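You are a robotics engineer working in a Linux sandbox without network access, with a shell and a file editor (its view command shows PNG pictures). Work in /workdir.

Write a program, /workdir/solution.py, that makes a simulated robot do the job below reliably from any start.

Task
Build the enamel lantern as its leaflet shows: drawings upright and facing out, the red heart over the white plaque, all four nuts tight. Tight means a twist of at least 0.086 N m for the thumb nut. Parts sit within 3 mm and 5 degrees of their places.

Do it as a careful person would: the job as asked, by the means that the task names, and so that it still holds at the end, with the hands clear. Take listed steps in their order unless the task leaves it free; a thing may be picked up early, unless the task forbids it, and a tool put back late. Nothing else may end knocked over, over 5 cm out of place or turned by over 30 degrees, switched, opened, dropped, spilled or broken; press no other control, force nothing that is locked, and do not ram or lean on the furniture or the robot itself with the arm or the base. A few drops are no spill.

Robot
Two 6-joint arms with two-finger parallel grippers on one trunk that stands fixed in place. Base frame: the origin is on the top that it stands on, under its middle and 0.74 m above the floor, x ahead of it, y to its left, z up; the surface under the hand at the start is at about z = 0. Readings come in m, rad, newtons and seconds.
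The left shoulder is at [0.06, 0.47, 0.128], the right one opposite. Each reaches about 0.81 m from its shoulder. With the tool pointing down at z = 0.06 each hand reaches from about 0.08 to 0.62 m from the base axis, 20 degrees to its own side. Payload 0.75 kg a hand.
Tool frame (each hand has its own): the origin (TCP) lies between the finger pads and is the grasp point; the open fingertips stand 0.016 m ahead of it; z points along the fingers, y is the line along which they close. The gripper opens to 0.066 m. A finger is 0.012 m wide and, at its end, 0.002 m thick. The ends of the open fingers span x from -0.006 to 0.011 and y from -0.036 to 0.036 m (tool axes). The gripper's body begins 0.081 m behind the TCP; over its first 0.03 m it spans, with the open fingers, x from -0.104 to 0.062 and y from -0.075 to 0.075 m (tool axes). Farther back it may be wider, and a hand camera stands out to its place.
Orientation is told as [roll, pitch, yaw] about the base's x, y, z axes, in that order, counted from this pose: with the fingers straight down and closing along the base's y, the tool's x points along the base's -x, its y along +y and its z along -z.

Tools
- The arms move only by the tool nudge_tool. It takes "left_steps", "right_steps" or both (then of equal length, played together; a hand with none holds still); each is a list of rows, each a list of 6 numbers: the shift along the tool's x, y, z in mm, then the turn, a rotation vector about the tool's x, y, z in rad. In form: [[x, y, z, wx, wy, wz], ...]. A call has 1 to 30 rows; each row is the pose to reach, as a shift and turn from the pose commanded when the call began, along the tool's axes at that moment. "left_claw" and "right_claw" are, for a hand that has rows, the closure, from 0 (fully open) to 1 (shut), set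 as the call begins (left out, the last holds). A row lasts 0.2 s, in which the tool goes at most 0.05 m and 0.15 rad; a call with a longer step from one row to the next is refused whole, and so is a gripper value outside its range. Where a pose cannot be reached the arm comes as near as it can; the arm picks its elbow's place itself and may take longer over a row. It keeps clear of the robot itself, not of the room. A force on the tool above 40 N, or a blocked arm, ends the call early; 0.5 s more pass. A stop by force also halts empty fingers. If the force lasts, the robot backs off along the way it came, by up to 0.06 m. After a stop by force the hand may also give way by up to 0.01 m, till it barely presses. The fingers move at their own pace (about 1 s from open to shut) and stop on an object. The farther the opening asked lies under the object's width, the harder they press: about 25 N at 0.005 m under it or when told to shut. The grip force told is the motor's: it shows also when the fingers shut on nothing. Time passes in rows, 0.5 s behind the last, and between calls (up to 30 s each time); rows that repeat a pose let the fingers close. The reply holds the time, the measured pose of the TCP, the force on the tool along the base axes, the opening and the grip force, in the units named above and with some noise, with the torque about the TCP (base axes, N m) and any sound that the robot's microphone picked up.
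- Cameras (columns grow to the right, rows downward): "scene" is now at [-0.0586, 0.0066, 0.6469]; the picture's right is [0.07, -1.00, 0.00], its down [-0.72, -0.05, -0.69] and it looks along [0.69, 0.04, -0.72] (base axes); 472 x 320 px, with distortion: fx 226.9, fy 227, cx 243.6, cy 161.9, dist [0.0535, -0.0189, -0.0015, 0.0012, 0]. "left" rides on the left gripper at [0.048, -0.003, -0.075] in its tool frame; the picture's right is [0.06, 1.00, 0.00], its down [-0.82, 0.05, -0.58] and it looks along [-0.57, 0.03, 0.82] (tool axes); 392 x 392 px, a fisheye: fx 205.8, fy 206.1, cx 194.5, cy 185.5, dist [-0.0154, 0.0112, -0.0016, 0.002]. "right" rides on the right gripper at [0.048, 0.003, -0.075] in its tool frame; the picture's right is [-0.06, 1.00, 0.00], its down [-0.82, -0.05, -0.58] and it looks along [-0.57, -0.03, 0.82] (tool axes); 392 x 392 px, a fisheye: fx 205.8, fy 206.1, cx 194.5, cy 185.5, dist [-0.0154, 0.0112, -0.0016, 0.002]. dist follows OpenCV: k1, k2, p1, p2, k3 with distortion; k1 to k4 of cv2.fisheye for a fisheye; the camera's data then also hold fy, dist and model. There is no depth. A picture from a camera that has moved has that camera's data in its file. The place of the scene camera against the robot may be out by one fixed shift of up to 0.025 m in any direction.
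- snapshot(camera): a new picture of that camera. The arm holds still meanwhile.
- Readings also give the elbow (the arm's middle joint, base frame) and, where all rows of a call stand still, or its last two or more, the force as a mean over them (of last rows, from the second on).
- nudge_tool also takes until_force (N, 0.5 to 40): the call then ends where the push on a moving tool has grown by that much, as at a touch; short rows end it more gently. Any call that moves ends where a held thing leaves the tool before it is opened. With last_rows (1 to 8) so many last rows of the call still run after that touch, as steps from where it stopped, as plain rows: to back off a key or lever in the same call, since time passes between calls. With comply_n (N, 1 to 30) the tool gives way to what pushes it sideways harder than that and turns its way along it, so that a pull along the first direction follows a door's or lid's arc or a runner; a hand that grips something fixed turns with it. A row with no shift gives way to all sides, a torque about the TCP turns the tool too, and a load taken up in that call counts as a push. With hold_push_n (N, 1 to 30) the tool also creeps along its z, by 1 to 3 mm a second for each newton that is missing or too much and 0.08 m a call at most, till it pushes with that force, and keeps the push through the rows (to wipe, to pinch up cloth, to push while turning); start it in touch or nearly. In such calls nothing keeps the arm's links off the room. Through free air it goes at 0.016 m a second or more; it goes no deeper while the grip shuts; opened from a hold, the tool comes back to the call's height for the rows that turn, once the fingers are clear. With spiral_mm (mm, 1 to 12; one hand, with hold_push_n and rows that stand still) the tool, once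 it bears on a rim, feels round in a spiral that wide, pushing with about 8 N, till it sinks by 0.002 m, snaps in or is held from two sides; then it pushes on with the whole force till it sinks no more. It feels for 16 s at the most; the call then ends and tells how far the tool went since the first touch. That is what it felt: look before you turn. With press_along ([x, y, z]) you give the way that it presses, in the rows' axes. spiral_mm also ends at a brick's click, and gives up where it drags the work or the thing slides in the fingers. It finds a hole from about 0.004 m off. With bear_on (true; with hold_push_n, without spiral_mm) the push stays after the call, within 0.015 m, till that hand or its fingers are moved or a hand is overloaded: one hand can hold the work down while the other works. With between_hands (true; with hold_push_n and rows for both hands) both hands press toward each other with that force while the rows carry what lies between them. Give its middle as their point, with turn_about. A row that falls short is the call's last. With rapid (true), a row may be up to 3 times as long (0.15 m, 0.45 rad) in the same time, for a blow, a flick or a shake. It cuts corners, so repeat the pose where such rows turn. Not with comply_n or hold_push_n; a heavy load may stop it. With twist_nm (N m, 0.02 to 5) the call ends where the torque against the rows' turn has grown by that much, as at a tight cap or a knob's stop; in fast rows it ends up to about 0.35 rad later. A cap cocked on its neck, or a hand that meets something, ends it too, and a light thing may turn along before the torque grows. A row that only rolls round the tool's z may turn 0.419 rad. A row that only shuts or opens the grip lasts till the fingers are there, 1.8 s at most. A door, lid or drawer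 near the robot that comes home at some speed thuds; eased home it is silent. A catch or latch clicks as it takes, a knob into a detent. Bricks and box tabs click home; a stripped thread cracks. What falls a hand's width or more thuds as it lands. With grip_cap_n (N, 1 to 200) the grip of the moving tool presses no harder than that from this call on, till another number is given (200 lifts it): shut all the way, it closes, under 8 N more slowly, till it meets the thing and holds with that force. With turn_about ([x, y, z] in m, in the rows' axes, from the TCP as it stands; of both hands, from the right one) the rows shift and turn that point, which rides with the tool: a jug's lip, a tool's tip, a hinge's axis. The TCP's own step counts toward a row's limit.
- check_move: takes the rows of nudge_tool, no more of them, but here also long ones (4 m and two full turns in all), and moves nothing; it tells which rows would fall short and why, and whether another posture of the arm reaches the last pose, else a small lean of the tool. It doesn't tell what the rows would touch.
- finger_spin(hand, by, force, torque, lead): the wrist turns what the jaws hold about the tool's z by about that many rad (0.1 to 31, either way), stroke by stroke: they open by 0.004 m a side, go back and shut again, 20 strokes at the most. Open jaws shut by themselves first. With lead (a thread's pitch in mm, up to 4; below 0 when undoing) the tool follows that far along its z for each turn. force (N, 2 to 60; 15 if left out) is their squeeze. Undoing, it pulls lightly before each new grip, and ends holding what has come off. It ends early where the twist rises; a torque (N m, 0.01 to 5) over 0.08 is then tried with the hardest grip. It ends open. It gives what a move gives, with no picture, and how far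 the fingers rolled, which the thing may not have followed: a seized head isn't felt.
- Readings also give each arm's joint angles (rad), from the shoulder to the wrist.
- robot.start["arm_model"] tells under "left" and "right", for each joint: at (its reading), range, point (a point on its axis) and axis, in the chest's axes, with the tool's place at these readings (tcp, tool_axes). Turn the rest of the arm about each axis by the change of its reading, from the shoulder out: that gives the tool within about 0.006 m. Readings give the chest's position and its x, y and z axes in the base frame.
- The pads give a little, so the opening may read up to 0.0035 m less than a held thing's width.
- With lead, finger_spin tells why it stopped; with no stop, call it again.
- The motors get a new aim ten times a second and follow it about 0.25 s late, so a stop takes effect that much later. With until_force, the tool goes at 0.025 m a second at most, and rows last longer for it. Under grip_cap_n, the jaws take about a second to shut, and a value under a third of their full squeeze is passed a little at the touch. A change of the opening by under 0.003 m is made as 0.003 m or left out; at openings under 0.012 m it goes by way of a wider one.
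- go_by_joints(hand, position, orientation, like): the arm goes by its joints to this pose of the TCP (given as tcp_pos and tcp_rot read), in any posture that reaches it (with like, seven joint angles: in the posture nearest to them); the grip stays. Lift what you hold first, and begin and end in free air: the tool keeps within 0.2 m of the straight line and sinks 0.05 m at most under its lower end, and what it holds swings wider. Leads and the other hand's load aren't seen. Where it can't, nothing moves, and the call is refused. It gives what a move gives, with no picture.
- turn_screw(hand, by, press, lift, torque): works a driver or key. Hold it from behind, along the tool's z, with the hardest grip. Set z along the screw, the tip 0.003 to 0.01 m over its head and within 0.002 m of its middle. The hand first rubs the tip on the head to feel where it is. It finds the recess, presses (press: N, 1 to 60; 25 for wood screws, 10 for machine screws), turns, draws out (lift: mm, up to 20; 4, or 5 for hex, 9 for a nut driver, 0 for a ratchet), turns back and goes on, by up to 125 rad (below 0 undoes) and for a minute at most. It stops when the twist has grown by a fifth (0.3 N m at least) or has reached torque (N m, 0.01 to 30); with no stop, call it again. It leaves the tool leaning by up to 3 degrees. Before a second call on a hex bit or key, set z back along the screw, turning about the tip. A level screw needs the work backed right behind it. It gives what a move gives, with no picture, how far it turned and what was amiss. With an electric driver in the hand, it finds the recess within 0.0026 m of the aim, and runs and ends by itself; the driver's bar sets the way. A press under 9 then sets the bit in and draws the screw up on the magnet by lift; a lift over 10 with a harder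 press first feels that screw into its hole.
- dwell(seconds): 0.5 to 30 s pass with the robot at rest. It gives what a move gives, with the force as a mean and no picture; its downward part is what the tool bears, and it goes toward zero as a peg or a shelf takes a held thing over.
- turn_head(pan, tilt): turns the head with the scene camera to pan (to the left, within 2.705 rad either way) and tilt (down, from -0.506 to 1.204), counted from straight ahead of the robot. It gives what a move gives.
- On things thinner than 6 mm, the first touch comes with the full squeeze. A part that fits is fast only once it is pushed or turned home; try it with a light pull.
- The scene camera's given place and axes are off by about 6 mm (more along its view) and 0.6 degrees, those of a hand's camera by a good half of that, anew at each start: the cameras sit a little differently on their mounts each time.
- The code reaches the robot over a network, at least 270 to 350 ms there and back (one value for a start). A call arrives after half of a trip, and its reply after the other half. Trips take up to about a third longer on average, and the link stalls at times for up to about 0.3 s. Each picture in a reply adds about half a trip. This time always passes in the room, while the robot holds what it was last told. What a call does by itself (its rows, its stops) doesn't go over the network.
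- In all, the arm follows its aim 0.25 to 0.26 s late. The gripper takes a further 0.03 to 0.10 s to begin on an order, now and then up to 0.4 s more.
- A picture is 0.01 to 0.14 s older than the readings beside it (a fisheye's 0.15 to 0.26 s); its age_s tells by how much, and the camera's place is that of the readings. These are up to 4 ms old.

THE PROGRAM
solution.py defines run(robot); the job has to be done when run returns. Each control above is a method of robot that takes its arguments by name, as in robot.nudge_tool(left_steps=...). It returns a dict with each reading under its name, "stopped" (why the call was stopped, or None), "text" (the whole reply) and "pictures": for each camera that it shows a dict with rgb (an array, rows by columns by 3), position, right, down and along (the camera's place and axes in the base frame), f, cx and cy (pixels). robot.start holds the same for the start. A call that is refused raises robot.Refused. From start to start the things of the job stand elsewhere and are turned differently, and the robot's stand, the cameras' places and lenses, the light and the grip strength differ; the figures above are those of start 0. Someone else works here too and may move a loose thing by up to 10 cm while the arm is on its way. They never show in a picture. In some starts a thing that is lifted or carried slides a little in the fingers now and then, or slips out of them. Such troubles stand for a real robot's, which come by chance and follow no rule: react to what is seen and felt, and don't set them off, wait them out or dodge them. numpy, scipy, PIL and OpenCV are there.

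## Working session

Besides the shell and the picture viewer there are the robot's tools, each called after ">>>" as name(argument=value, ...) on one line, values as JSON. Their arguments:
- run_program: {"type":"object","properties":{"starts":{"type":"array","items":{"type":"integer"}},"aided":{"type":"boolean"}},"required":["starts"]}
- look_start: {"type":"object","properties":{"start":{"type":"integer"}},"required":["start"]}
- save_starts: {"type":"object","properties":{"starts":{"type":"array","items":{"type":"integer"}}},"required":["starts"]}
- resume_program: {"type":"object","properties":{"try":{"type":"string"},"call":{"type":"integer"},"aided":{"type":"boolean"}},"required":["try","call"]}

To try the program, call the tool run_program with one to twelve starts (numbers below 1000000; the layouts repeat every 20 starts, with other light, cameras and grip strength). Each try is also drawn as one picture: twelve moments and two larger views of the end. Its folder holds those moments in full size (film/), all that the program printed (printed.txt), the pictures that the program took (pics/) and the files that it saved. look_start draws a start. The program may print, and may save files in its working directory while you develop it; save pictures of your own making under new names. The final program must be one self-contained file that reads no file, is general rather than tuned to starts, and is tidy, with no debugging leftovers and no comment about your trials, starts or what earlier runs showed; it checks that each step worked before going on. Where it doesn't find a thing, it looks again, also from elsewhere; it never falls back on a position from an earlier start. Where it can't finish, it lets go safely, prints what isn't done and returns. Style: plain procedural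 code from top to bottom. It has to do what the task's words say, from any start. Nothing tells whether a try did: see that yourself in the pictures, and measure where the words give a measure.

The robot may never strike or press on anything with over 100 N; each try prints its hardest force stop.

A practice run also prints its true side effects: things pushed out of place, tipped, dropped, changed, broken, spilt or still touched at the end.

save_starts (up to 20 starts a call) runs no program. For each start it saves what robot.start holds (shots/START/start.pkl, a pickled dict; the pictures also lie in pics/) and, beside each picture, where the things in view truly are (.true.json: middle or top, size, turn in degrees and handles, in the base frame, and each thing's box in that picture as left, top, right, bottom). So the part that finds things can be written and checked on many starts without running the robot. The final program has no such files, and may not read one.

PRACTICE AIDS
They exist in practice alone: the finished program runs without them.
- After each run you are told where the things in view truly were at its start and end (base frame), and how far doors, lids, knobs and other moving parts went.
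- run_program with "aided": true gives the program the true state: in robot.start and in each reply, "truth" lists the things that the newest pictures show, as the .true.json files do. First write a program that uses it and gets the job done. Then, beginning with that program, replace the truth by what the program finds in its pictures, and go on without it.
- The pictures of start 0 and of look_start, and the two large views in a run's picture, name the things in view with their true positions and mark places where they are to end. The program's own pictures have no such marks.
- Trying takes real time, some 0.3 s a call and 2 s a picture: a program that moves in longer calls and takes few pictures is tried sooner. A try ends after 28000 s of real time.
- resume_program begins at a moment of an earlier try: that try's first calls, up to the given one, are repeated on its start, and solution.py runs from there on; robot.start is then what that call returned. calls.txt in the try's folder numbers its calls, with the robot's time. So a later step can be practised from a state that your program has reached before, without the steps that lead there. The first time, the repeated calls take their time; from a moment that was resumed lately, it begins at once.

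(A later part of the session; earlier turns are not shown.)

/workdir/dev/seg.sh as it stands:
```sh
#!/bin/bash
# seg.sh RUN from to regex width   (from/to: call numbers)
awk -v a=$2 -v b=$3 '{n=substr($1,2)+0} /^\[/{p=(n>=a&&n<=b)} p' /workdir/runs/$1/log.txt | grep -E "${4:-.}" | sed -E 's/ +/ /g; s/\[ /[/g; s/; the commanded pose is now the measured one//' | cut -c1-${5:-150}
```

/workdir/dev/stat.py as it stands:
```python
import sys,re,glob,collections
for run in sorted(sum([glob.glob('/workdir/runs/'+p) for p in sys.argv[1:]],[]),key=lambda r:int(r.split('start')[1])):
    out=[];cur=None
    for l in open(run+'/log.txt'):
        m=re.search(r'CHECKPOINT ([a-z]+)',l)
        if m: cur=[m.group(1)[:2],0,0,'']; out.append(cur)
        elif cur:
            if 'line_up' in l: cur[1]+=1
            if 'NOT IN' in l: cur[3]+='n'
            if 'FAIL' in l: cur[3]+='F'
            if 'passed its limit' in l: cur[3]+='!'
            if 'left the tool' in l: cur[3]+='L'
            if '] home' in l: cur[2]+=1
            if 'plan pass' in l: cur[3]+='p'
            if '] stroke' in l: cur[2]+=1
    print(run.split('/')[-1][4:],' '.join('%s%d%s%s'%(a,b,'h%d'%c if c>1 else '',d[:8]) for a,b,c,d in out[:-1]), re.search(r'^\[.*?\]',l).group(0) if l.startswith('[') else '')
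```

>>> run_program(starts=[0,1,2,4,5,6,9,10,12,14,16,18], aided=true)

```text
start 0: the program ran to its end; ended at 2740 s after 1226 calls; force stops 13, the hardest at 42 N; side effects: none; picture: runs/033_start0/film.png
truly, at the start (base frame, m): lantern base middle [0.33, 0.01, 0.057], turned -90.0 degrees; candle cup middle [0.35, 0.135, 0.011], turned 90.0 degrees; tea light middle [0.355, 0.215, 0.015], turned 90.0 degrees; grooved post middle [0.44, 0.125, 0.058], turned -90.0 degrees; grooved post middle [0.44, 0.185, 0.058], turned -90.0 degrees; grooved post middle [0.44, 0.245, 0.058], turned -90.0 degrees; grooved post middle [0.44, 0.305, 0.058], turned -90.0 degrees; red heart panel middle [0.449, -0.23, 0.045], turned -90.0 degrees; yellow star panel middle [0.383, -0.13, 0.045], turned -90.0 degrees; green leaf panel middle [0.383, -0.23, 0.045], turned -90.0 degrees; blue flower panel middle [0.449, -0.13, 0.045], turned -90.0 degrees; top frame middle [0.28, -0.175, 0.019], turned -90.0 degrees; copper dome middle [0.35, 0.3, 0.024], turned 90.0 degrees; thumb nut middle [0.265, 0.125, 0.014], turned 90.0 degrees; thumb nut middle [0.265, 0.185, 0.014], turned 90.0 degrees; thumb nut middle [0.265, 0.245, 0.014], turned 90.0 degrees
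truly, at the end (base frame, m): lantern base middle [0.308, 0.041, 0.057], turned -67.0 degrees; tea light middle [0.31, 0.042, 0.032], turned 70.0 degrees; grooved post middle [0.254, 0.063, 0.056], turned -157.0 degrees; grooved post middle [0.286, -0.013, 0.056], turned -158.0 degrees; grooved post middle [0.362, 0.019, 0.056], turned -158.0 degrees; red heart panel middle [0.27, 0.025, 0.059], turned -67.0 degrees; yellow star panel middle [0.324, 0.003, 0.059], turned 23.0 degrees; green leaf panel middle [0.346, 0.058, 0.059], turned 113.0 degrees; top frame middle [0.309, 0.041, 0.098], turned -67.0 degrees; copper dome middle [0.353, 0.299, 0.024], turned 90.0 degrees; thumb nut middle [0.362, 0.019, 0.11], turned -145.0 degrees; thumb nut middle [0.287, -0.013, 0.11], turned -118.0 degrees; thumb nut middle [0.33, 0.095, 0.111], turned -167.0 degrees; thumb nut middle [0.421, 0.377, 0.008], turned -75.0 degrees; post holder middle [0.443, 0.213, 0.021], turned -90.0 degrees; panel holder middle [0.412, -0.182, 0.015], turned -89.0 degrees
the nut would not enter its seat
the nut is not on its rod
the nut is not where it was
the nut would not enter its seat
the nut would not enter its seat
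the nut would not enter its seat
the nut would not enter its seat
the nut would not enter its seat
could not fit the nut
Not done: nut, nut, dome

start 1: the program ran to its end; ended at 2443 s after 1060 calls; force stops 0; side effects: none; picture: runs/033_start1/film.png
truly, at the start (base frame, m): lantern base middle [0.33, -0.04, 0.057], turned -90.0 degrees; candle cup middle [0.367, 0.073, 0.011], turned -74.0 degrees; tea light middle [0.355, 0.165, 0.015], turned 90.0 degrees; grooved post middle [0.44, 0.075, 0.058], turned -90.0 degrees; grooved post middle [0.44, 0.135, 0.058], turned -90.0 degrees; grooved post middle [0.44, 0.195, 0.058], turned -90.0 degrees; grooved post middle [0.44, 0.255, 0.058], turned -90.0 degrees; red heart panel middle [0.449, -0.28, 0.045], turned -90.0 degrees; yellow star panel middle [0.383, -0.18, 0.045], turned -90.0 degrees; green leaf panel middle [0.383, -0.28, 0.045], turned -90.0 degrees; blue flower panel middle [0.449, -0.18, 0.045], turned -90.0 degrees; top frame middle [0.28, -0.225, 0.019], turned -90.0 degrees; copper dome middle [0.248, 0.353, 0.018], turned -99.0 degrees; thumb nut middle [0.265, 0.075, 0.014], turned 90.0 degrees; thumb nut middle [0.265, 0.135, 0.014], turned 90.0 degrees; thumb nut middle [0.265, 0.195, 0.014], turned 90.0 degrees
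truly, at the end (base frame, m): lantern base middle [0.306, -0.022, 0.057], turned -90.0 degrees; grooved post middle [0.265, 0.019, 0.056], turned -180.0 degrees; grooved post middle [0.265, -0.063, 0.056], turned 179.0 degrees; grooved post middle [0.347, -0.064, 0.056], turned 180.0 degrees; red heart panel middle [0.265, -0.022, 0.059], turned -90.0 degrees; yellow star panel middle [0.306, -0.064, 0.059], turned 0.0 degrees; blue flower panel middle [0.306, 0.019, 0.059], turned 180.0 degrees; top frame middle [0.306, -0.021, 0.098], turned -90.0 degrees; copper dome middle [0.305, -0.022, 0.114], turned -131.0 degrees; thumb nut middle [0.346, -0.063, 0.11], turned -163.0 degrees; thumb nut middle [0.264, -0.063, 0.11], turned -165.0 degrees; thumb nut middle [0.347, 0.019, 0.11], turned -139.0 degrees; thumb nut middle [0.265, 0.019, 0.11], turned 12.0 degrees; panel holder middle [0.409, -0.23, 0.015], turned -90.0 degrees; post holder middle [0.439, 0.167, 0.021], turned -89.0 degrees; red towel middle [0.636, -0.43, 0.026], its own corners [[0.692, -0.519, 0.001], [0.582, -0.44, 0.001], [0.701, -0.396, 0.001], [0.605, -0.496, 0.018]], 16% lying open
the red is not where it was
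the red is not where it was
the red is not where it was
the frame is no longer in the right hand
The lantern is built.

start 2: the program ran to its end; ended at 2675 s after 1270 calls; force stops 16, the hardest at 55 N; side effects: none; picture: runs/033_start2/film.png
truly, at the start (base frame, m): lantern base middle [0.243, -0.037, 0.057], turned -90.0 degrees; candle cup middle [0.264, 0.088, 0.011], turned 90.0 degrees; tea light middle [0.241, 0.168, 0.015], turned -64.0 degrees; grooved post middle [0.354, 0.077, 0.058], turned -90.0 degrees; grooved post middle [0.354, 0.137, 0.058], turned -90.0 degrees; grooved post middle [0.355, 0.197, 0.058], turned -90.0 degrees; grooved post middle [0.355, 0.257, 0.058], turned -90.0 degrees; red heart panel middle [0.359, -0.278, 0.045], turned -90.0 degrees; yellow star panel middle [0.294, -0.177, 0.045], turned -90.0 degrees; green leaf panel middle [0.293, -0.277, 0.045], turned -90.0 degrees; blue flower panel middle [0.36, -0.178, 0.045], turned -90.0 degrees; top frame middle [0.191, -0.221, 0.019], turned -90.0 degrees; copper dome middle [0.232, 0.27, 0.024], turned -14.0 degrees; thumb nut middle [0.179, 0.079, 0.014], turned 90.0 degrees; thumb nut middle [0.179, 0.139, 0.014], turned 90.0 degrees; thumb nut middle [0.18, 0.199, 0.014], turned 90.0 degrees
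truly, at the end (base frame, m): lantern base middle [0.3, 0.146, 0.057], turned -74.0 degrees; grooved post middle [0.248, 0.174, 0.056], turned -74.0 degrees; grooved post middle [0.329, 0.196, 0.056], turned -74.0 degrees; grooved post middle [0.271, 0.095, 0.056], turned -75.0 degrees; red heart panel middle [0.259, 0.135, 0.059], turned -74.0 degrees; green leaf panel middle [0.339, 0.156, 0.059], turned 105.0 degrees; top frame middle [0.299, 0.146, 0.098], turned -75.0 degrees; copper dome middle [0.237, 0.27, 0.024], turned -14.0 degrees; thumb nut middle [0.35, 0.117, 0.11], turned -136.0 degrees; thumb nut middle [0.271, 0.095, 0.11], turned -119.0 degrees; thumb nut middle [0.328, 0.196, 0.11], turned -75.0 degrees; thumb nut middle [0.129, 0.238, 0.008], turned -141.0 degrees; red towel middle [0.536, -0.43, 0.026], its own corners [[0.592, -0.519, 0.001], [0.482, -0.44, 0.001], [0.601, -0.396, 0.001], [0.505, -0.496, 0.018]], 16% lying open; panel holder middle [0.324, -0.227, 0.015], turned -91.0 degrees; post holder middle [0.397, 0.184, 0.021], turned -87.0 degrees
the nut is not on its rod
the nut is not where it was
the left hand cannot reach [0.3 0.1 0.1]
the nut would not enter its seat
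the nut would not enter its seat
the nut would not enter its seat
the left hand cannot reach [0.3 0.2 0.1]
could not fit the nut
Not done: nut, nut, dome

start 4: the program ran to its end; ended at 1033 s after 440 calls; force stops 0; side effects: none; picture: runs/033_start4/film.png
truly, at the start (base frame, m): lantern base middle [0.23, -0.04, 0.057], turned -90.0 degrees; candle cup middle [0.25, 0.065, 0.011], turned 107.0 degrees; tea light middle [0.233, 0.135, 0.015], turned -42.0 degrees; grooved post middle [0.34, 0.075, 0.058], turned -90.0 degrees; grooved post middle [0.34, 0.135, 0.058], turned -90.0 degrees; grooved post middle [0.34, 0.195, 0.058], turned -90.0 degrees; grooved post middle [0.34, 0.255, 0.058], turned -90.0 degrees; red heart panel middle [0.349, -0.28, 0.045], turned -90.0 degrees; yellow star panel middle [0.283, -0.18, 0.045], turned -90.0 degrees; green leaf panel middle [0.283, -0.28, 0.045], turned -90.0 degrees; blue flower panel middle [0.349, -0.18, 0.045], turned -90.0 degrees; top frame middle [0.18, -0.225, 0.019], turned -90.0 degrees; copper dome middle [0.249, 0.323, 0.021], turned 41.0 degrees; thumb nut middle [0.165, 0.075, 0.014], turned 90.0 degrees; thumb nut middle [0.254, 0.22, 0.014], turned 138.0 degrees; thumb nut middle [0.165, 0.195, 0.014], turned 90.0 degrees
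truly, at the end (base frame, m): lantern base middle [0.23, -0.038, 0.057], turned -90.0 degrees; candle cup middle [0.23, -0.039, 0.027], turned 51.0 degrees; tea light middle [0.23, -0.039, 0.032], turned -72.0 degrees; grooved post middle [0.189, 0.002, 0.057], turned -90.0 degrees; grooved post middle [0.271, 0.002, 0.057], turned -92.0 degrees; grooved post middle [0.189, -0.079, 0.057], turned -91.0 degrees; grooved post middle [0.271, -0.08, 0.057], turned -90.0 degrees; red heart panel middle [0.188, -0.038, 0.059], turned -90.0 degrees; yellow star panel middle [0.23, -0.079, 0.059], turned 0.0 degrees; green leaf panel middle [0.28, -0.278, 0.051], turned -92.0 degrees; blue flower panel middle [0.229, 0.003, 0.059], turned -180.0 degrees; top frame middle [0.18, -0.225, 0.019], turned -90.0 degrees; copper dome middle [0.249, 0.324, 0.021], turned 41.0 degrees; thumb nut middle [0.165, 0.075, 0.014], turned 90.0 degrees; thumb nut middle [0.254, 0.22, 0.014], turned 138.0 degrees; thumb nut middle [0.165, 0.195, 0.014], turned 90.0 degrees
the green is no longer in the right hand
the green is not where it was
the green is not where it was
the green is not where it was
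the green is not where it was
the green is not where it was
the green is not where it was
could not fit the green
Not done: green, frame, nut, nut, nut, nut, dome

start 5: the program ran to its end; ended at 2127 s after 853 calls; force stops 0; side effects: none; picture: runs/033_start5/film.png
truly, at the start (base frame, m): lantern base middle [0.234, 0.003, 0.057], turned -88.0 degrees; candle cup middle [0.251, 0.128, 0.011], turned 92.0 degrees; tea light middle [0.272, 0.207, 0.015], turned 100.0 degrees; grooved post middle [0.341, 0.121, 0.058], turned -88.0 degrees; grooved post middle [0.339, 0.181, 0.058], turned -88.0 degrees; grooved post middle [0.338, 0.241, 0.058], turned -88.0 degrees; grooved post middle [0.336, 0.301, 0.058], turned -88.0 degrees; red heart panel middle [0.359, -0.234, 0.045], turned -88.0 degrees; yellow star panel middle [0.29, -0.136, 0.045], turned -88.0 degrees; green leaf panel middle [0.293, -0.235, 0.045], turned -88.0 degrees; blue flower panel middle [0.356, -0.134, 0.045], turned -88.0 degrees; top frame middle [0.189, -0.183, 0.019], turned -88.0 degrees; copper dome middle [0.349, 0.4, 0.018], turned -86.0 degrees; thumb nut middle [0.166, 0.116, 0.014], turned 92.0 degrees; thumb nut middle [0.164, 0.176, 0.014], turned 92.0 degrees; thumb nut middle [0.213, 0.214, 0.014], turned 87.0 degrees
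truly, at the end (base frame, m): lantern base middle [0.391, 0.416, 0.069], turned -142.0 degrees; candle cup middle [0.382, 0.409, 0.041], turned -4.0 degrees; tea light middle [0.385, 0.41, 0.045], turned -26.0 degrees; grooved post middle [0.446, 0.407, 0.052], turned -139.0 degrees; grooved post middle [0.335, 0.425, 0.085], turned -141.0 degrees; grooved post middle [0.387, 0.36, 0.085], turned 128.0 degrees; red heart panel middle [0.367, 0.449, 0.07], turned -142.0 degrees; yellow star panel middle [0.363, 0.393, 0.086], turned -51.0 degrees; blue flower panel middle [0.421, 0.441, 0.054], turned 128.0 degrees; top frame middle [0.404, 0.426, 0.106], turned -141.0 degrees; copper dome middle [0.346, 0.378, 0.018], turned -89.0 degrees; thumb nut middle [0.403, 0.374, 0.134], turned -20.0 degrees; thumb nut middle [0.352, 0.438, 0.134], turned 159.0 degrees; thumb nut middle [0.464, 0.422, 0.106], turned 133.0 degrees; thumb nut middle [0.264, 0.391, 0.008], turned 10.0 degrees; red towel middle [0.536, -0.38, 0.026], its own corners [[0.592, -0.469, 0.001], [0.482, -0.39, 0.001], [0.601, -0.346, 0.001], [0.504, -0.446, 0.018]], 16% lying open
the red is not where it was
the nut would not enter its seat
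nowhere to be seen: base
the nut is no longer in the left hand
no hand can take the nut to its seat
no hand can take the nut to its seat
no hand can take the nut to its seat
no hand can take the nut to its seat
could not fit the nut
Not done: nut, nut, dome

start 6: the program ran to its end; ended at 2586 s after 1137 calls; force stops 0; side effects: none; picture: runs/033_start6/film.png
truly, at the start (base frame, m): lantern base middle [0.339, -0.051, 0.057], turned -91.0 degrees; candle cup middle [0.362, 0.073, 0.011], turned 89.0 degrees; tea light middle [0.351, 0.17, 0.015], turned 7.0 degrees; grooved post middle [0.452, 0.061, 0.058], turned -91.0 degrees; grooved post middle [0.454, 0.121, 0.058], turned -91.0 degrees; grooved post middle [0.455, 0.181, 0.058], turned -91.0 degrees; grooved post middle [0.457, 0.241, 0.058], turned -91.0 degrees; red heart panel middle [0.451, -0.294, 0.045], turned -91.0 degrees; yellow star panel middle [0.388, -0.193, 0.045], turned -91.0 degrees; green leaf panel middle [0.385, -0.293, 0.045], turned -91.0 degrees; blue flower panel middle [0.454, -0.194, 0.045], turned -91.0 degrees; top frame middle [0.284, -0.235, 0.019], turned -91.0 degrees; copper dome middle [0.362, 0.339, 0.018], turned 151.0 degrees; thumb nut middle [0.277, 0.065, 0.014], turned 89.0 degrees; thumb nut middle [0.279, 0.125, 0.014], turned 89.0 degrees; thumb nut middle [0.28, 0.185, 0.014], turned 89.0 degrees
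truly, at the end (base frame, m): lantern base middle [0.303, -0.042, 0.057], turned -104.0 degrees; grooved post middle [0.273, 0.008, 0.056], turned 166.0 degrees; grooved post middle [0.254, -0.072, 0.056], turned 166.0 degrees; grooved post middle [0.334, -0.091, 0.056], turned 166.0 degrees; red heart panel middle [0.264, -0.032, 0.059], turned -103.0 degrees; yellow star panel middle [0.294, -0.082, 0.059], turned -13.0 degrees; blue flower panel middle [0.313, -0.003, 0.059], turned 166.0 degrees; top frame middle [0.303, -0.042, 0.098], turned -104.0 degrees; copper dome middle [0.303, -0.041, 0.114], turned 108.0 degrees; thumb nut middle [0.334, -0.091, 0.11], turned -154.0 degrees; thumb nut middle [0.254, -0.072, 0.11], turned 164.0 degrees; thumb nut middle [0.353, -0.012, 0.11], turned 176.0 degrees; thumb nut middle [0.273, 0.008, 0.11], turned -143.0 degrees; panel holder middle [0.413, -0.243, 0.015], turned -92.0 degrees; red towel middle [0.636, -0.43, 0.026], its own corners [[0.692, -0.519, 0.001], [0.582, -0.44, 0.001], [0.701, -0.396, 0.001], [0.605, -0.496, 0.018]], 16% lying open; post holder middle [0.454, 0.152, 0.021], turned -91.0 degrees
The lantern is built.

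start 9: the program ran to its end; ended at 3035 s after 1227 calls; force stops 7, the hardest at 61 N; side effects: none; picture: runs/033_start9/film.png
truly, at the start (base frame, m): lantern base middle [0.18, 0.01, 0.057], turned -90.0 degrees; candle cup middle [0.218, 0.141, 0.011], turned -151.0 degrees; tea light middle [0.205, 0.215, 0.015], turned 90.0 degrees; grooved post middle [0.29, 0.125, 0.058], turned -90.0 degrees; grooved post middle [0.29, 0.185, 0.058], turned -90.0 degrees; grooved post middle [0.29, 0.245, 0.058], turned -90.0 degrees; grooved post middle [0.29, 0.305, 0.058], turned -90.0 degrees; red heart panel middle [0.299, -0.23, 0.045], turned -90.0 degrees; yellow star panel middle [0.233, -0.13, 0.045], turned -90.0 degrees; green leaf panel middle [0.233, -0.23, 0.045], turned -90.0 degrees; blue flower panel middle [0.299, -0.13, 0.045], turned -90.0 degrees; top frame middle [0.13, -0.175, 0.019], turned -90.0 degrees; copper dome middle [0.304, 0.395, 0.018], turned 147.0 degrees; thumb nut middle [0.115, 0.125, 0.014], turned 90.0 degrees; thumb nut middle [0.115, 0.185, 0.014], turned 90.0 degrees; thumb nut middle [0.115, 0.245, 0.014], turned 90.0 degrees
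truly, at the end (base frame, m): lantern base middle [0.215, 0.06, 0.057], turned -68.0 degrees; tea light middle [0.215, 0.06, 0.032], turned 81.0 degrees; grooved post middle [0.162, 0.083, 0.056], turned -70.0 degrees; grooved post middle [0.238, 0.113, 0.056], turned -68.0 degrees; grooved post middle [0.192, 0.007, 0.056], turned -69.0 degrees; grooved post middle [0.268, 0.037, 0.056], turned -158.0 degrees; red heart panel middle [0.177, 0.045, 0.059], turned -69.0 degrees; yellow star panel middle [0.23, 0.022, 0.059], turned 21.0 degrees; green leaf panel middle [0.254, 0.075, 0.059], turned 111.0 degrees; blue flower panel middle [0.201, 0.098, 0.059], turned -159.0 degrees; top frame middle [0.215, 0.06, 0.098], turned -68.0 degrees; copper dome middle [0.304, 0.395, 0.018], turned 147.0 degrees; thumb nut middle [0.269, 0.037, 0.11], turned 109.0 degrees; thumb nut middle [0.192, 0.007, 0.11], turned -120.0 degrees; thumb nut middle [0.238, 0.113, 0.11], turned -93.0 degrees; thumb nut middle [0.145, 0.28, 0.014], turned -173.0 degrees
the red is not where it was
the nut is not on its rod
the left arm was stopped on its way
the nut would not enter its seat
nowhere to be seen: base
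nowhere to be seen: base
no hand can take the nut to its seat
no hand can take the nut to its seat
could not fit the nut
Not done: nut, nut, dome

start 10: the program ran to its end; ended at 3244 s after 1298 calls; force stops 0; side effects: none; picture: runs/033_start10/film.png
truly, at the start (base frame, m): lantern base middle [0.23, -0.04, 0.057], turned -90.0 degrees; candle cup middle [0.266, 0.079, 0.011], turned -29.0 degrees; tea light middle [0.255, 0.165, 0.015], turned 90.0 degrees; grooved post middle [0.34, 0.075, 0.058], turned -90.0 degrees; grooved post middle [0.34, 0.135, 0.058], turned -90.0 degrees; grooved post middle [0.34, 0.195, 0.058], turned -90.0 degrees; grooved post middle [0.34, 0.255, 0.058], turned -90.0 degrees; red heart panel middle [0.349, -0.28, 0.045], turned -90.0 degrees; yellow star panel middle [0.283, -0.18, 0.045], turned -90.0 degrees; green leaf panel middle [0.283, -0.28, 0.045], turned -90.0 degrees; blue flower panel middle [0.349, -0.18, 0.045], turned -90.0 degrees; top frame middle [0.18, -0.225, 0.019], turned -90.0 degrees; copper dome middle [0.211, 0.308, 0.023], turned -75.0 degrees; thumb nut middle [0.165, 0.075, 0.014], turned 90.0 degrees; thumb nut middle [0.145, 0.202, 0.014], turned -3.0 degrees; thumb nut middle [0.254, 0.215, 0.014], turned -177.0 degrees
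truly, at the end (base frame, m): lantern base middle [0.411, 0.312, 0.06], turned -145.0 degrees; grooved post middle [0.468, 0.301, 0.052], turned -144.0 degrees; grooved post middle [0.354, 0.322, 0.067], turned -144.0 degrees; grooved post middle [0.402, 0.255, 0.067], turned -144.0 degrees; yellow star panel middle [0.379, 0.288, 0.069], turned -55.0 degrees; green leaf panel middle [0.436, 0.278, 0.062], turned 35.0 degrees; blue flower panel middle [0.445, 0.335, 0.054], turned 125.0 degrees; top frame middle [0.417, 0.316, 0.1], turned -145.0 degrees; copper dome middle [0.163, 0.372, 0.018], turned -62.0 degrees; thumb nut middle [0.409, 0.261, 0.12], turned 155.0 degrees; thumb nut middle [0.362, 0.328, 0.12], turned -11.0 degrees; thumb nut middle [0.476, 0.308, 0.11], turned -113.0 degrees; thumb nut middle [0.19, 0.231, 0.014], turned -116.0 degrees; red towel middle [0.536, -0.43, 0.026], its own corners [[0.592, -0.519, 0.001], [0.482, -0.44, 0.001], [0.601, -0.396, 0.001], [0.504, -0.496, 0.018]], 16% lying open; panel holder middle [0.312, -0.23, 0.015], turned -90.0 degrees; post holder middle [0.348, 0.136, 0.021], turned -90.0 degrees
the red is not where it was
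the nut would not enter its seat
the nut is no longer in the left hand
nowhere to be seen: base
nowhere to be seen: base
nowhere to be seen: base
nowhere to be seen: base
nowhere to be seen: base
could not fit the nut
Not done: nut, nut, dome

start 12: the program ran to its end; ended at 2392 s after 1080 calls; force stops 0; side effects: none; picture: runs/033_start12/film.png
truly, at the start (base frame, m): lantern base middle [0.23, -0.04, 0.057], turned -90.0 degrees; candle cup middle [0.228, 0.079, 0.011], turned -73.0 degrees; tea light middle [0.24, 0.161, 0.015], turned 86.0 degrees; grooved post middle [0.34, 0.075, 0.058], turned -90.0 degrees; grooved post middle [0.34, 0.135, 0.058], turned -90.0 degrees; grooved post middle [0.34, 0.195, 0.058], turned -90.0 degrees; grooved post middle [0.34, 0.255, 0.058], turned -90.0 degrees; red heart panel middle [0.349, -0.28, 0.045], turned -90.0 degrees; yellow star panel middle [0.283, -0.18, 0.045], turned -90.0 degrees; green leaf panel middle [0.283, -0.28, 0.045], turned -90.0 degrees; blue flower panel middle [0.349, -0.18, 0.045], turned -90.0 degrees; top frame middle [0.18, -0.225, 0.019], turned -90.0 degrees; copper dome middle [0.153, 0.349, 0.018], turned 138.0 degrees; thumb nut middle [0.165, 0.075, 0.014], turned 90.0 degrees; thumb nut middle [0.248, 0.218, 0.014], turned -68.0 degrees; thumb nut middle [0.165, 0.195, 0.014], turned 90.0 degrees
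truly, at the end (base frame, m): lantern base middle [0.243, 0.004, 0.057], turned -102.0 degrees; grooved post middle [0.211, 0.052, 0.056], turned -102.0 degrees; grooved post middle [0.292, 0.036, 0.056], turned -102.0 degrees; grooved post middle [0.195, -0.028, 0.056], turned -102.0 degrees; grooved post middle [0.275, -0.044, 0.056], turned -103.0 degrees; red heart panel middle [0.203, 0.012, 0.059], turned -101.0 degrees; yellow star panel middle [0.235, -0.036, 0.059], turned -11.0 degrees; green leaf panel middle [0.283, -0.004, 0.059], turned 78.0 degrees; top frame middle [0.243, 0.004, 0.098], turned -102.0 degrees; copper dome middle [0.243, 0.004, 0.114], turned 127.0 degrees; thumb nut middle [0.275, -0.045, 0.11], turned -147.0 degrees; thumb nut middle [0.291, 0.036, 0.11], turned 48.0 degrees; thumb nut middle [0.194, -0.028, 0.11], turned 160.0 degrees; thumb nut middle [0.211, 0.052, 0.11], turned 53.0 degrees; red towel middle [0.536, -0.43, 0.026], its own corners [[0.592, -0.519, 0.001], [0.482, -0.44, 0.001], [0.601, -0.396, 0.001], [0.504, -0.496, 0.018]], 16% lying open; panel holder middle [0.314, -0.23, 0.015], turned -90.0 degrees
the red is not where it was
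The lantern is built.

start 14: the program ran to its end; ended at 2840 s after 1196 calls; force stops 0; side effects: none; picture: runs/033_start14/film.png
truly, at the start (base frame, m): lantern base middle [0.289, -0.006, 0.057], turned -90.0 degrees; candle cup middle [0.291, 0.096, 0.011], turned 43.0 degrees; tea light middle [0.28, 0.212, 0.015], turned -87.0 degrees; grooved post middle [0.398, 0.109, 0.058], turned -90.0 degrees; grooved post middle [0.398, 0.169, 0.058], turned -90.0 degrees; grooved post middle [0.397, 0.229, 0.058], turned -90.0 degrees; grooved post middle [0.397, 0.289, 0.058], turned -90.0 degrees; red heart panel middle [0.409, -0.246, 0.045], turned -90.0 degrees; yellow star panel middle [0.342, -0.146, 0.045], turned -90.0 degrees; green leaf panel middle [0.343, -0.246, 0.045], turned -90.0 degrees; blue flower panel middle [0.408, -0.146, 0.045], turned -90.0 degrees; top frame middle [0.24, -0.192, 0.019], turned -90.0 degrees; copper dome middle [0.178, 0.294, 0.024], turned 48.0 degrees; thumb nut middle [0.223, 0.108, 0.014], turned 90.0 degrees; thumb nut middle [0.223, 0.168, 0.014], turned 90.0 degrees; thumb nut middle [0.332, 0.172, 0.014], turned 41.0 degrees
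truly, at the end (base frame, m): lantern base middle [0.3, -0.013, 0.057], turned -81.0 degrees; grooved post middle [0.253, 0.021, 0.056], turned -81.0 degrees; grooved post middle [0.265, -0.06, 0.056], turned -172.0 degrees; grooved post middle [0.347, -0.047, 0.056], turned -171.0 degrees; red heart panel middle [0.26, -0.02, 0.059], turned -82.0 degrees; yellow star panel middle [0.307, -0.053, 0.059], turned 9.0 degrees; blue flower panel middle [0.293, 0.027, 0.059], turned -170.0 degrees; top frame middle [0.3, -0.012, 0.098], turned -81.0 degrees; copper dome middle [0.3, -0.012, 0.114], turned 28.0 degrees; thumb nut middle [0.346, -0.047, 0.11], turned -64.0 degrees; thumb nut middle [0.265, -0.06, 0.11], turned -157.0 degrees; thumb nut middle [0.334, 0.034, 0.11], turned 159.0 degrees; thumb nut middle [0.253, 0.021, 0.11], turned -37.0 degrees; post holder middle [0.397, 0.199, 0.021], turned -89.0 degrees; red towel middle [0.586, -0.38, 0.026], its own corners [[0.642, -0.469, 0.001], [0.532, -0.39, 0.001], [0.651, -0.346, 0.001], [0.555, -0.446, 0.018]], 16% lying open; panel holder middle [0.367, -0.197, 0.015], turned -89.0 degrees
the cup would not enter its seat
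the cup would not enter its seat
the cup would not enter its seat
the nut is not where it was
The lantern is built.

start 16: the program ran to its end; ended at 2609 s after 1170 calls; force stops 6, the hardest at 57 N; side effects: none; picture: runs/033_start16/film.png
truly, at the start (base frame, m): lantern base middle [0.28, 0.01, 0.057], turned -90.0 degrees; candle cup middle [0.3, 0.135, 0.011], turned 90.0 degrees; tea light middle [0.288, 0.223, 0.015], turned -169.0 degrees; grooved post middle [0.39, 0.125, 0.058], turned -90.0 degrees; grooved post middle [0.39, 0.185, 0.058], turned -90.0 degrees; grooved post middle [0.39, 0.245, 0.058], turned -90.0 degrees; grooved post middle [0.39, 0.305, 0.058], turned -90.0 degrees; red heart panel middle [0.399, -0.23, 0.045], turned -90.0 degrees; yellow star panel middle [0.333, -0.13, 0.045], turned -90.0 degrees; green leaf panel middle [0.333, -0.23, 0.045], turned -90.0 degrees; blue flower panel middle [0.399, -0.13, 0.045], turned -90.0 degrees; top frame middle [0.23, -0.175, 0.019], turned -90.0 degrees; copper dome middle [0.251, 0.361, 0.022], turned 161.0 degrees; thumb nut middle [0.215, 0.125, 0.014], turned 90.0 degrees; thumb nut middle [0.333, 0.276, 0.014], turned 153.0 degrees; thumb nut middle [0.215, 0.245, 0.014], turned 90.0 degrees
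truly, at the end (base frame, m): lantern base middle [0.283, 0.014, 0.057], turned -99.0 degrees; grooved post middle [0.249, 0.06, 0.056], turned -99.0 degrees; grooved post middle [0.237, -0.02, 0.056], turned 172.0 degrees; grooved post middle [0.318, -0.033, 0.056], turned 171.0 degrees; red heart panel middle [0.243, 0.02, 0.059], turned -98.0 degrees; yellow star panel middle [0.278, -0.027, 0.059], turned -10.0 degrees; green leaf panel middle [0.324, 0.007, 0.059], turned 81.0 degrees; blue flower panel middle [0.29, 0.054, 0.059], turned 171.0 degrees; top frame middle [0.284, 0.014, 0.098], turned -99.0 degrees; copper dome middle [0.251, 0.363, 0.022], turned 161.0 degrees; thumb nut middle [0.237, -0.02, 0.11], turned -99.0 degrees; thumb nut middle [0.318, -0.033, 0.11], turned -171.0 degrees; thumb nut middle [0.33, 0.048, 0.11], turned 38.0 degrees; post holder middle [0.388, 0.214, 0.021], turned -91.0 degrees; red towel middle [0.586, -0.38, 0.026], its own corners [[0.642, -0.469, 0.001], [0.532, -0.39, 0.001], [0.651, -0.346, 0.001], [0.555, -0.446, 0.018]], 16% lying open
the nut is not where it was
the nut is not where it was
the nut would not enter its seat
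the nut is not on its rod
the nut is not where it was
the left arm was stopped on its way
the nut is not where it was
the nut is not where it was
the left arm was stopped on its way
the left arm was stopped on its way
the left arm was stopped on its way
the left arm was stopped on its way
no hand can take the nut to its seat
could not fit the nut
Not done: nut, dome

start 18: the program ran to its end; ended at 2098 s after 879 calls; force stops 0; side effects: none; picture: runs/033_start18/film.png
truly, at the start (base frame, m): lantern base middle [0.23, 0.01, 0.057], turned -90.0 degrees; candle cup middle [0.229, 0.108, 0.011], turned 80.0 degrees; tea light middle [0.262, 0.241, 0.015], turned -129.0 degrees; grooved post middle [0.34, 0.125, 0.058], turned -90.0 degrees; grooved post middle [0.34, 0.185, 0.058], turned -90.0 degrees; grooved post middle [0.34, 0.245, 0.058], turned -90.0 degrees; grooved post middle [0.34, 0.305, 0.058], turned -90.0 degrees; red heart panel middle [0.349, -0.23, 0.045], turned -90.0 degrees; yellow star panel middle [0.283, -0.13, 0.045], turned -90.0 degrees; green leaf panel middle [0.283, -0.23, 0.045], turned -90.0 degrees; blue flower panel middle [0.349, -0.13, 0.045], turned -90.0 degrees; top frame middle [0.18, -0.175, 0.019], turned -90.0 degrees; copper dome middle [0.132, 0.337, 0.023], turned -98.0 degrees; thumb nut middle [0.165, 0.125, 0.014], turned 90.0 degrees; thumb nut middle [0.165, 0.185, 0.014], turned 90.0 degrees; thumb nut middle [0.262, 0.174, 0.014], turned -112.0 degrees
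truly, at the end (base frame, m): lantern base middle [0.236, 0.018, 0.057], turned -92.0 degrees; grooved post middle [0.196, 0.06, 0.056], turned -92.0 degrees; grooved post middle [0.193, -0.022, 0.056], turned 178.0 degrees; grooved post middle [0.275, -0.025, 0.056], turned 177.0 degrees; red heart panel middle [0.195, 0.019, 0.059], turned -92.0 degrees; yellow star panel middle [0.234, -0.023, 0.059], turned -2.0 degrees; blue flower panel middle [0.238, 0.058, 0.059], turned 178.0 degrees; top frame middle [0.236, 0.019, 0.098], turned -92.0 degrees; copper dome middle [0.236, 0.018, 0.114], turned -101.0 degrees; thumb nut middle [0.275, -0.025, 0.11], turned 40.0 degrees; thumb nut middle [0.278, 0.057, 0.11], turned -119.0 degrees; thumb nut middle [0.193, -0.021, 0.11], turned 8.0 degrees; thumb nut middle [0.196, 0.061, 0.11], turned 16.0 degrees; red towel middle [0.536, -0.38, 0.026], its own corners [[0.592, -0.469, 0.001], [0.482, -0.39, 0.001], [0.601, -0.346, 0.001], [0.504, -0.446, 0.018]], 16% lying open; post holder middle [0.34, 0.214, 0.021], turned -90.0 degrees; panel holder middle [0.312, -0.18, 0.015], turned -91.0 degrees
The lantern is built.
```

```bash
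cd /workdir; python dev/stat.py '033_*'; for s in 0 2 5 9 10 16; do echo "== $s"; awk '/CHECKPOINT nut/{p=1} p' runs/033_start$s/log.txt | grep -E "FAIL|CHECK|limit|plan" | sed -E 's/ +/ /g; s/CHECKPOINT //; s/ [0-9]+s\]/]/; s/nudge_tool stopped in row//; s/ hand\): the force.*//; s/(left|right) \[.*/\1/' | cut -c1-50 | uniq -f1 | head -14| tr '\n' ' '; echo; done
```

```text
start0 cu4 li4 po3 po3 po4 po3 ye3 re6 bl4 gr5 fr5 nu7h9pF nu5h10 nu75h6FFn!!!!! [1226 2739s]
start1 cu5 li4 po2 po7 po8 po8 ye5 re5FFF bl13n gr8 fr8LF nu3h9p nu5h9p nu3h11 nu6h9n do5 [1060 2443s]
start2 cu5 li4 po2 po3 po5 po4 ye5 re2 bl7 gr2 fr5 nu2h10LL nu10h9 nu115h7FFnnF!FF [1270 2675s]
start4 cu4 li6 po5 po6 po4 po4 ye2 re5 bl7h2 gr0LFFFFFFF [440 1033s]
start5 cu4 li2 po3 po5 po3 po3 ye5 re4F bl4 gr4 fr2 nu3h10 nu5h9 nu21nnFFLFFF [853 2127s]
start6 cu8p li4 po3 po3 po4 po6 ye5 re4 bl12n gr2 fr8 nu7h9pn nu2h9p nu28h9pnnnn nu7h9n do5 [1137 2586s]
start9 cu4 li3 po4 po6 po4 po6 ye8n re4F bl4 gr4 fr7 nu5h9 nu3h9 nu38h8Fp!Fnn!! [1227 3034s]
start10 cu2 li3 po6 po6 po7 po8 ye5 re2F bl4 gr5 fr5 nu10h9n nu6h9pn nu10nFLFFFFF [1298 3244s]
start12 cu4 li9 po3 po5 po6 po8 ye4 re5F bl5 gr12 fr7 nu5h9 nu5h10p nu7h9 nu20h12nnnnLL do3 [1080 2392s]
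start14 cu66nnnnnFnn li7 po5 po4 po4 po4 ye6 re7 bl3 gr7 fr8 nu4h10p nu3h9p nu7h9 nu7h9Fn do4 [1196 2839s]
start16 cu3 li6 po6 po7 po3 po8 ye10n re4 bl6 gr7h3 fr11 nu9h9pFpFpn nu48h10nnnnnFnn nu3h9pFp!F nu0!FpFp!Fp [1170 2609s]
start18 cu17nnn li2 po3 po5 po3 po4 ye5 re3 bl3 gr7 fr6 nu4h9 nu5h9 nu2h9 nu6h9 do4 [879 2098s]
== 0
[430] nut11 [430] plan pass nut 3 left [450] plan nut 3 right [495] FAIL the nut would not enter its seat [601] nut12 [601] plan nut 1 left [717] nut13 [717] plan nut 2 left [797] FAIL the nut is not on its rod [804] plan nut 4 left [807] FAIL the nut is not where it was [813] plan nut 2 left [976] !!  10 (left [979] !!  13 (left 
== 2
[405] nut11 [405] plan nut 4 right [506] nut12 [506] plan nut 1 left [629] nut13 [629] plan nut 2 left [732] FAIL the nut is not on its rod [739] plan nut 3 left [742] FAIL the nut is not where it was [749] plan nut 2 left [837] FAIL the left hand cannot reach [0.3 0.1 0.1 [848] !!  6 (left [855] plan nut 2 left [1070] FAIL the nut would not enter its seat 
== 5
[402] nut11 [402] plan nut 1 left [516] nut12 [516] plan nut 2 left [618] nut13 [618] plan nut 3 left [716] FAIL the nut would not enter its seat [809] FAIL nowhere to be seen: base [828] FAIL the nut is no longer in the left hand [834] FAIL no hand can take the nut to its seat [853] end 
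== 9
[454] nut11 [454] plan nut 3 left [568] nut12 [568] plan nut 2 left [663] nut13 [663] plan nut 4 left [759] FAIL the nut is not on its rod [766] plan pass nut 4 left [767] !!  14 (left [767] FAIL the left arm was stopped on its way [773] plan nut 1 left [864] !!  8 (left [876] !!  9 (left [915] FAIL the nut would not enter its seat 
== 10
[444] nut11 [444] plan nut 1 right [572] nut12 [572] plan pass nut 3 left [592] plan nut 3 right [704] nut13 [704] plan nut 4 left [766] FAIL the nut would not enter its seat [808] FAIL the nut is no longer in the left hand [905] FAIL nowhere to be seen: base [1298] end 
== 16
[497] nut11 [497] plan pass nut 1 left [502] FAIL the nut is not where it was [509] plan pass nut 4 right [512] FAIL the nut is not where it was [519] plan pass nut 1 left [536] plan nut 1 right [672] nut12 [672] plan nut 2 left [780] FAIL the nut would not enter its seat [890] FAIL the nut is not on its rod [897] plan nut 3 left [995] nut13 [995] plan pass nut 4 right 
```

```bash
cd /workdir; dev/seg.sh 033_start5 626 720 "pic|line_up|seen|dipped|FAIL|stroke|travel" 210 | sed -E 's/ sd .*//; s/ dq \[[^]]*\]//; s/(\.[0-9][0-9])[0-9]+/\1/g; s/ [0-9]+s\]/]/' | head -48
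```

```text
[627] pic left nut3=0.91
[629] travel l 32 at [275.3 49.6 145.6] miss [1.4 2.8 -2.1] F [-3.5 5.4 -2.5] op 19.0
[631] travel r 19 at [235.1 -78.2 169.6] miss [-2.9 1.3 1.6] F [-0.1 0.1 -1.3] op 65.5
[632] pic right base=0.77 frame=0.62 nut1=0.47 nut2=0.54 nut3=0.69
[633] pic left base=0.54 frame=0.48 nut1=0.20 nut2=0.25 nut3=0.77
[635] pic right base=0.74 frame=0.63 nut1=0.46 nut2=0.54 nut3=0.81
[636] line_up nut 3 [-1.6 5.6 -9.8 2.2 2.7 71.7]
[636] pic left base=0.66 frame=0.14 nut1=0.07 nut2=0.21 nut3=0.79
[638] pic right base=0.73 frame=0.63 nut1=0.45 nut2=0.54 nut3=0.58
[639] line_up nut 3 [-1.1 -5.5 0. -1.3 0.5 -84.5]
[639] pic left base=0.51 frame=0.54 nut1=0.80 nut3=0.77
[641] pic right base=0.76 frame=0.64 nut1=0.44 nut2=0.56 nut3=0.72
[642] line_up nut 3 [-1.1 1.6 1.2 5.7 3.1 -0.9]
[642] pic left base=0.42 frame=0.53 nut1=0.66 nut2=0.65 nut3=0.82
[644] pic right base=0.72 frame=0.64 nut1=0.47 nut2=0.60 nut3=0.67
[645] line_up nut 3 [4.6 1.4 -1.9 -1.1 -0.9 36. ]
[645] pic left base=0.53 frame=0.13 nut1=0.11 nut2=0.27 nut3=0.81
[647] pic right base=0.76 frame=0.64 nut1=0.50 nut2=0.54 nut3=0.71
[648] line_up nut 3 [-3.2 -3.5 1.9 -1.6 -2.6 -27.4]
[648] pic left base=0.54 frame=0.52 nut1=0.23 nut3=0.74
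[650] pic right base=0.76 frame=0.64 nut1=0.47 nut2=0.59
[651] line_up nut 3 [-0.1 5.6 -0.6 1. 1.2 67.1]
[651] pic left base=0.62 frame=0.13 nut1=0.12 nut2=0.26 nut3=0.80
[653] pic right base=0.73 frame=0.63 nut1=0.44 nut2=0.56 nut3=0.64
[654] line_up nut 3 [-0.2 -2.3 -0.7 0.2 -0.4 -34.7]
[654] pic left base=0.57 frame=0.18 nut1=0.18 nut3=0.77
[656] pic right base=0.74 frame=0.64 nut1=0.44 nut2=0.57
[657] line_up nut 3 [0.8 2.8 0.9 -7.4 -1.2 45.7]
[657] pic left base=0.65 frame=0.12 nut1=0.07 nut3=0.77
[659] pic right base=0.73 frame=0.64 nut1=0.47 nut2=0.57 nut3=0.70
[660] line_up nut 3 [-2.3 -5.6 -0.8 1.9 1.5 -82.2]
[660] pic left base=0.50 frame=0.52 nut1=0.75 nut3=0.79
[662] pic right base=0.76 frame=0.63 nut1=0.49 nut2=0.58
[663] line_up nut 3 [0.8 4.2 -0.4 -1.7 -1.7 78.4]
[663] pic left base=0.62 frame=0.13 nut1=0.07 nut2=0.19 nut3=0.83
[665] pic right base=0.74 frame=0.63 nut1=0.47 nut2=0.58 nut3=0.69
[666] line_up nut 3 [1.5 -3.1 -0.5 -2.8 -2.8 -36.1]
[666] pic left base=0.60 frame=0.18 nut1=0.20 nut3=0.82
[668] pic right base=0.76 frame=0.64 nut1=0.48 nut2=0.57
[669] line_up nut 3 [0. 2.8 0.8 -0.1 2.4 22.9]
[669] pic left base=0.59 frame=0.13 nut1=0.19 nut2=0.12 nut3=0.79
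[672] pic right base=0.75 frame=0.64 nut1=0.48 nut2=0.58 nut3=0.73
[673] pic left base=0.41 frame=0.47 nut1=0.44 nut2=0.67 nut3=0.79
[675] pic right base=0.75 frame=0.63 nut1=0.46 nut2=0.59 nut3=0.74
[676] line_up nut 3 [-1. 0.7 -11.9 7.7 5.5 -7.1]
[676] pic left base=0.36 frame=0.55 nut1=0.75 nut2=0.57 nut3=0.79
[678] pic right base=0.77 frame=0.63 nut1=0.49 nut2=0.60 nut3=0.65
[679] line_up nut 3 [0.1 -1.7 -1.4 10.9 -2.5 3.9]
```

```bash
cd /workdir; ls; ls dev dev/src; wc -l dev/src/*.py dev/lantern.py; cat dev/build.sh; cat dev/sol_full.py
```

```text
dev
log.txt
pics
runs
shots
solution.py
start0
tmp
dev:
__pycache__
arm1.py
arm2.py
arm3.py
build.sh
col1.py
core.py
dbg.py
ed.py
fing1.py
fing2.py
fing3.py
fit2.py
fitshape.py
fric1.py
fric2.py
fric3.py
fric4.py
fric5.py
fric6.py
fric7.py
fric8.py
geo1.py
geo2.py
geo3.py
geo4.py
kin.py
lantern.py
lg.sh
lib0.py
mont.py
nut1.py
ov.py
ovc.py
ovp.py
plot.py
rep4.py
seg.sh
slips.py
sol_full.py
sol_steps.py
src
src_031
stat.py
t_all.py
t_c.py
t_f2.py
t_find.py
t_m.py
t_plan.py
t_re.py
t_sag.py
t_tone.py
t_tr.py
t_view.py
t_x.py
vis0.py
wrap.py

dev/src:
a_geometry.py
b_kit.py
c_filter.py
d_seeing.py
e_arms.py
f_survey.py
g_handling.py
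z_run.py
   228 dev/src/a_geometry.py
    82 dev/src/b_kit.py
   101 dev/src/c_filter.py
   221 dev/src/d_seeing.py
   239 dev/src/e_arms.py
    66 dev/src/f_survey.py
   333 dev/src/g_handling.py
   148 dev/src/z_run.py
  1432 dev/lantern.py
  2850 total
#!/bin/bash
cd /workdir/dev; first=1; : > lantern.py
for f in src/*.py; do [ $first = 1 ] || printf '\n\n' >> lantern.py; first=0; cat $f >> lantern.py; done
import sys; sys.path.insert(0,'/workdir/dev')
from wrap import *
def run(robot):
    r=Proxy(robot); G['truth']=robot.start.get('truth'); t0=time.process_time(); w0=time.time()
    fit=L.fit; count=[0]
    def logged(names,seat):
        checkpoint('%s%d'%(L.kind(names[0]),count[0])); count[0]+=1; log('wall %.0f'%(time.time()-w0)); n=fit(names,seat); log('DONE',[n]); return n
    L.fit=logged
    try: L.run(r)
    except Exception: log(traceback.format_exc()); print(traceback.format_exc())
    checkpoint('end'); log('cpu',time.process_time()-t0,'wall',time.time()-w0)
```

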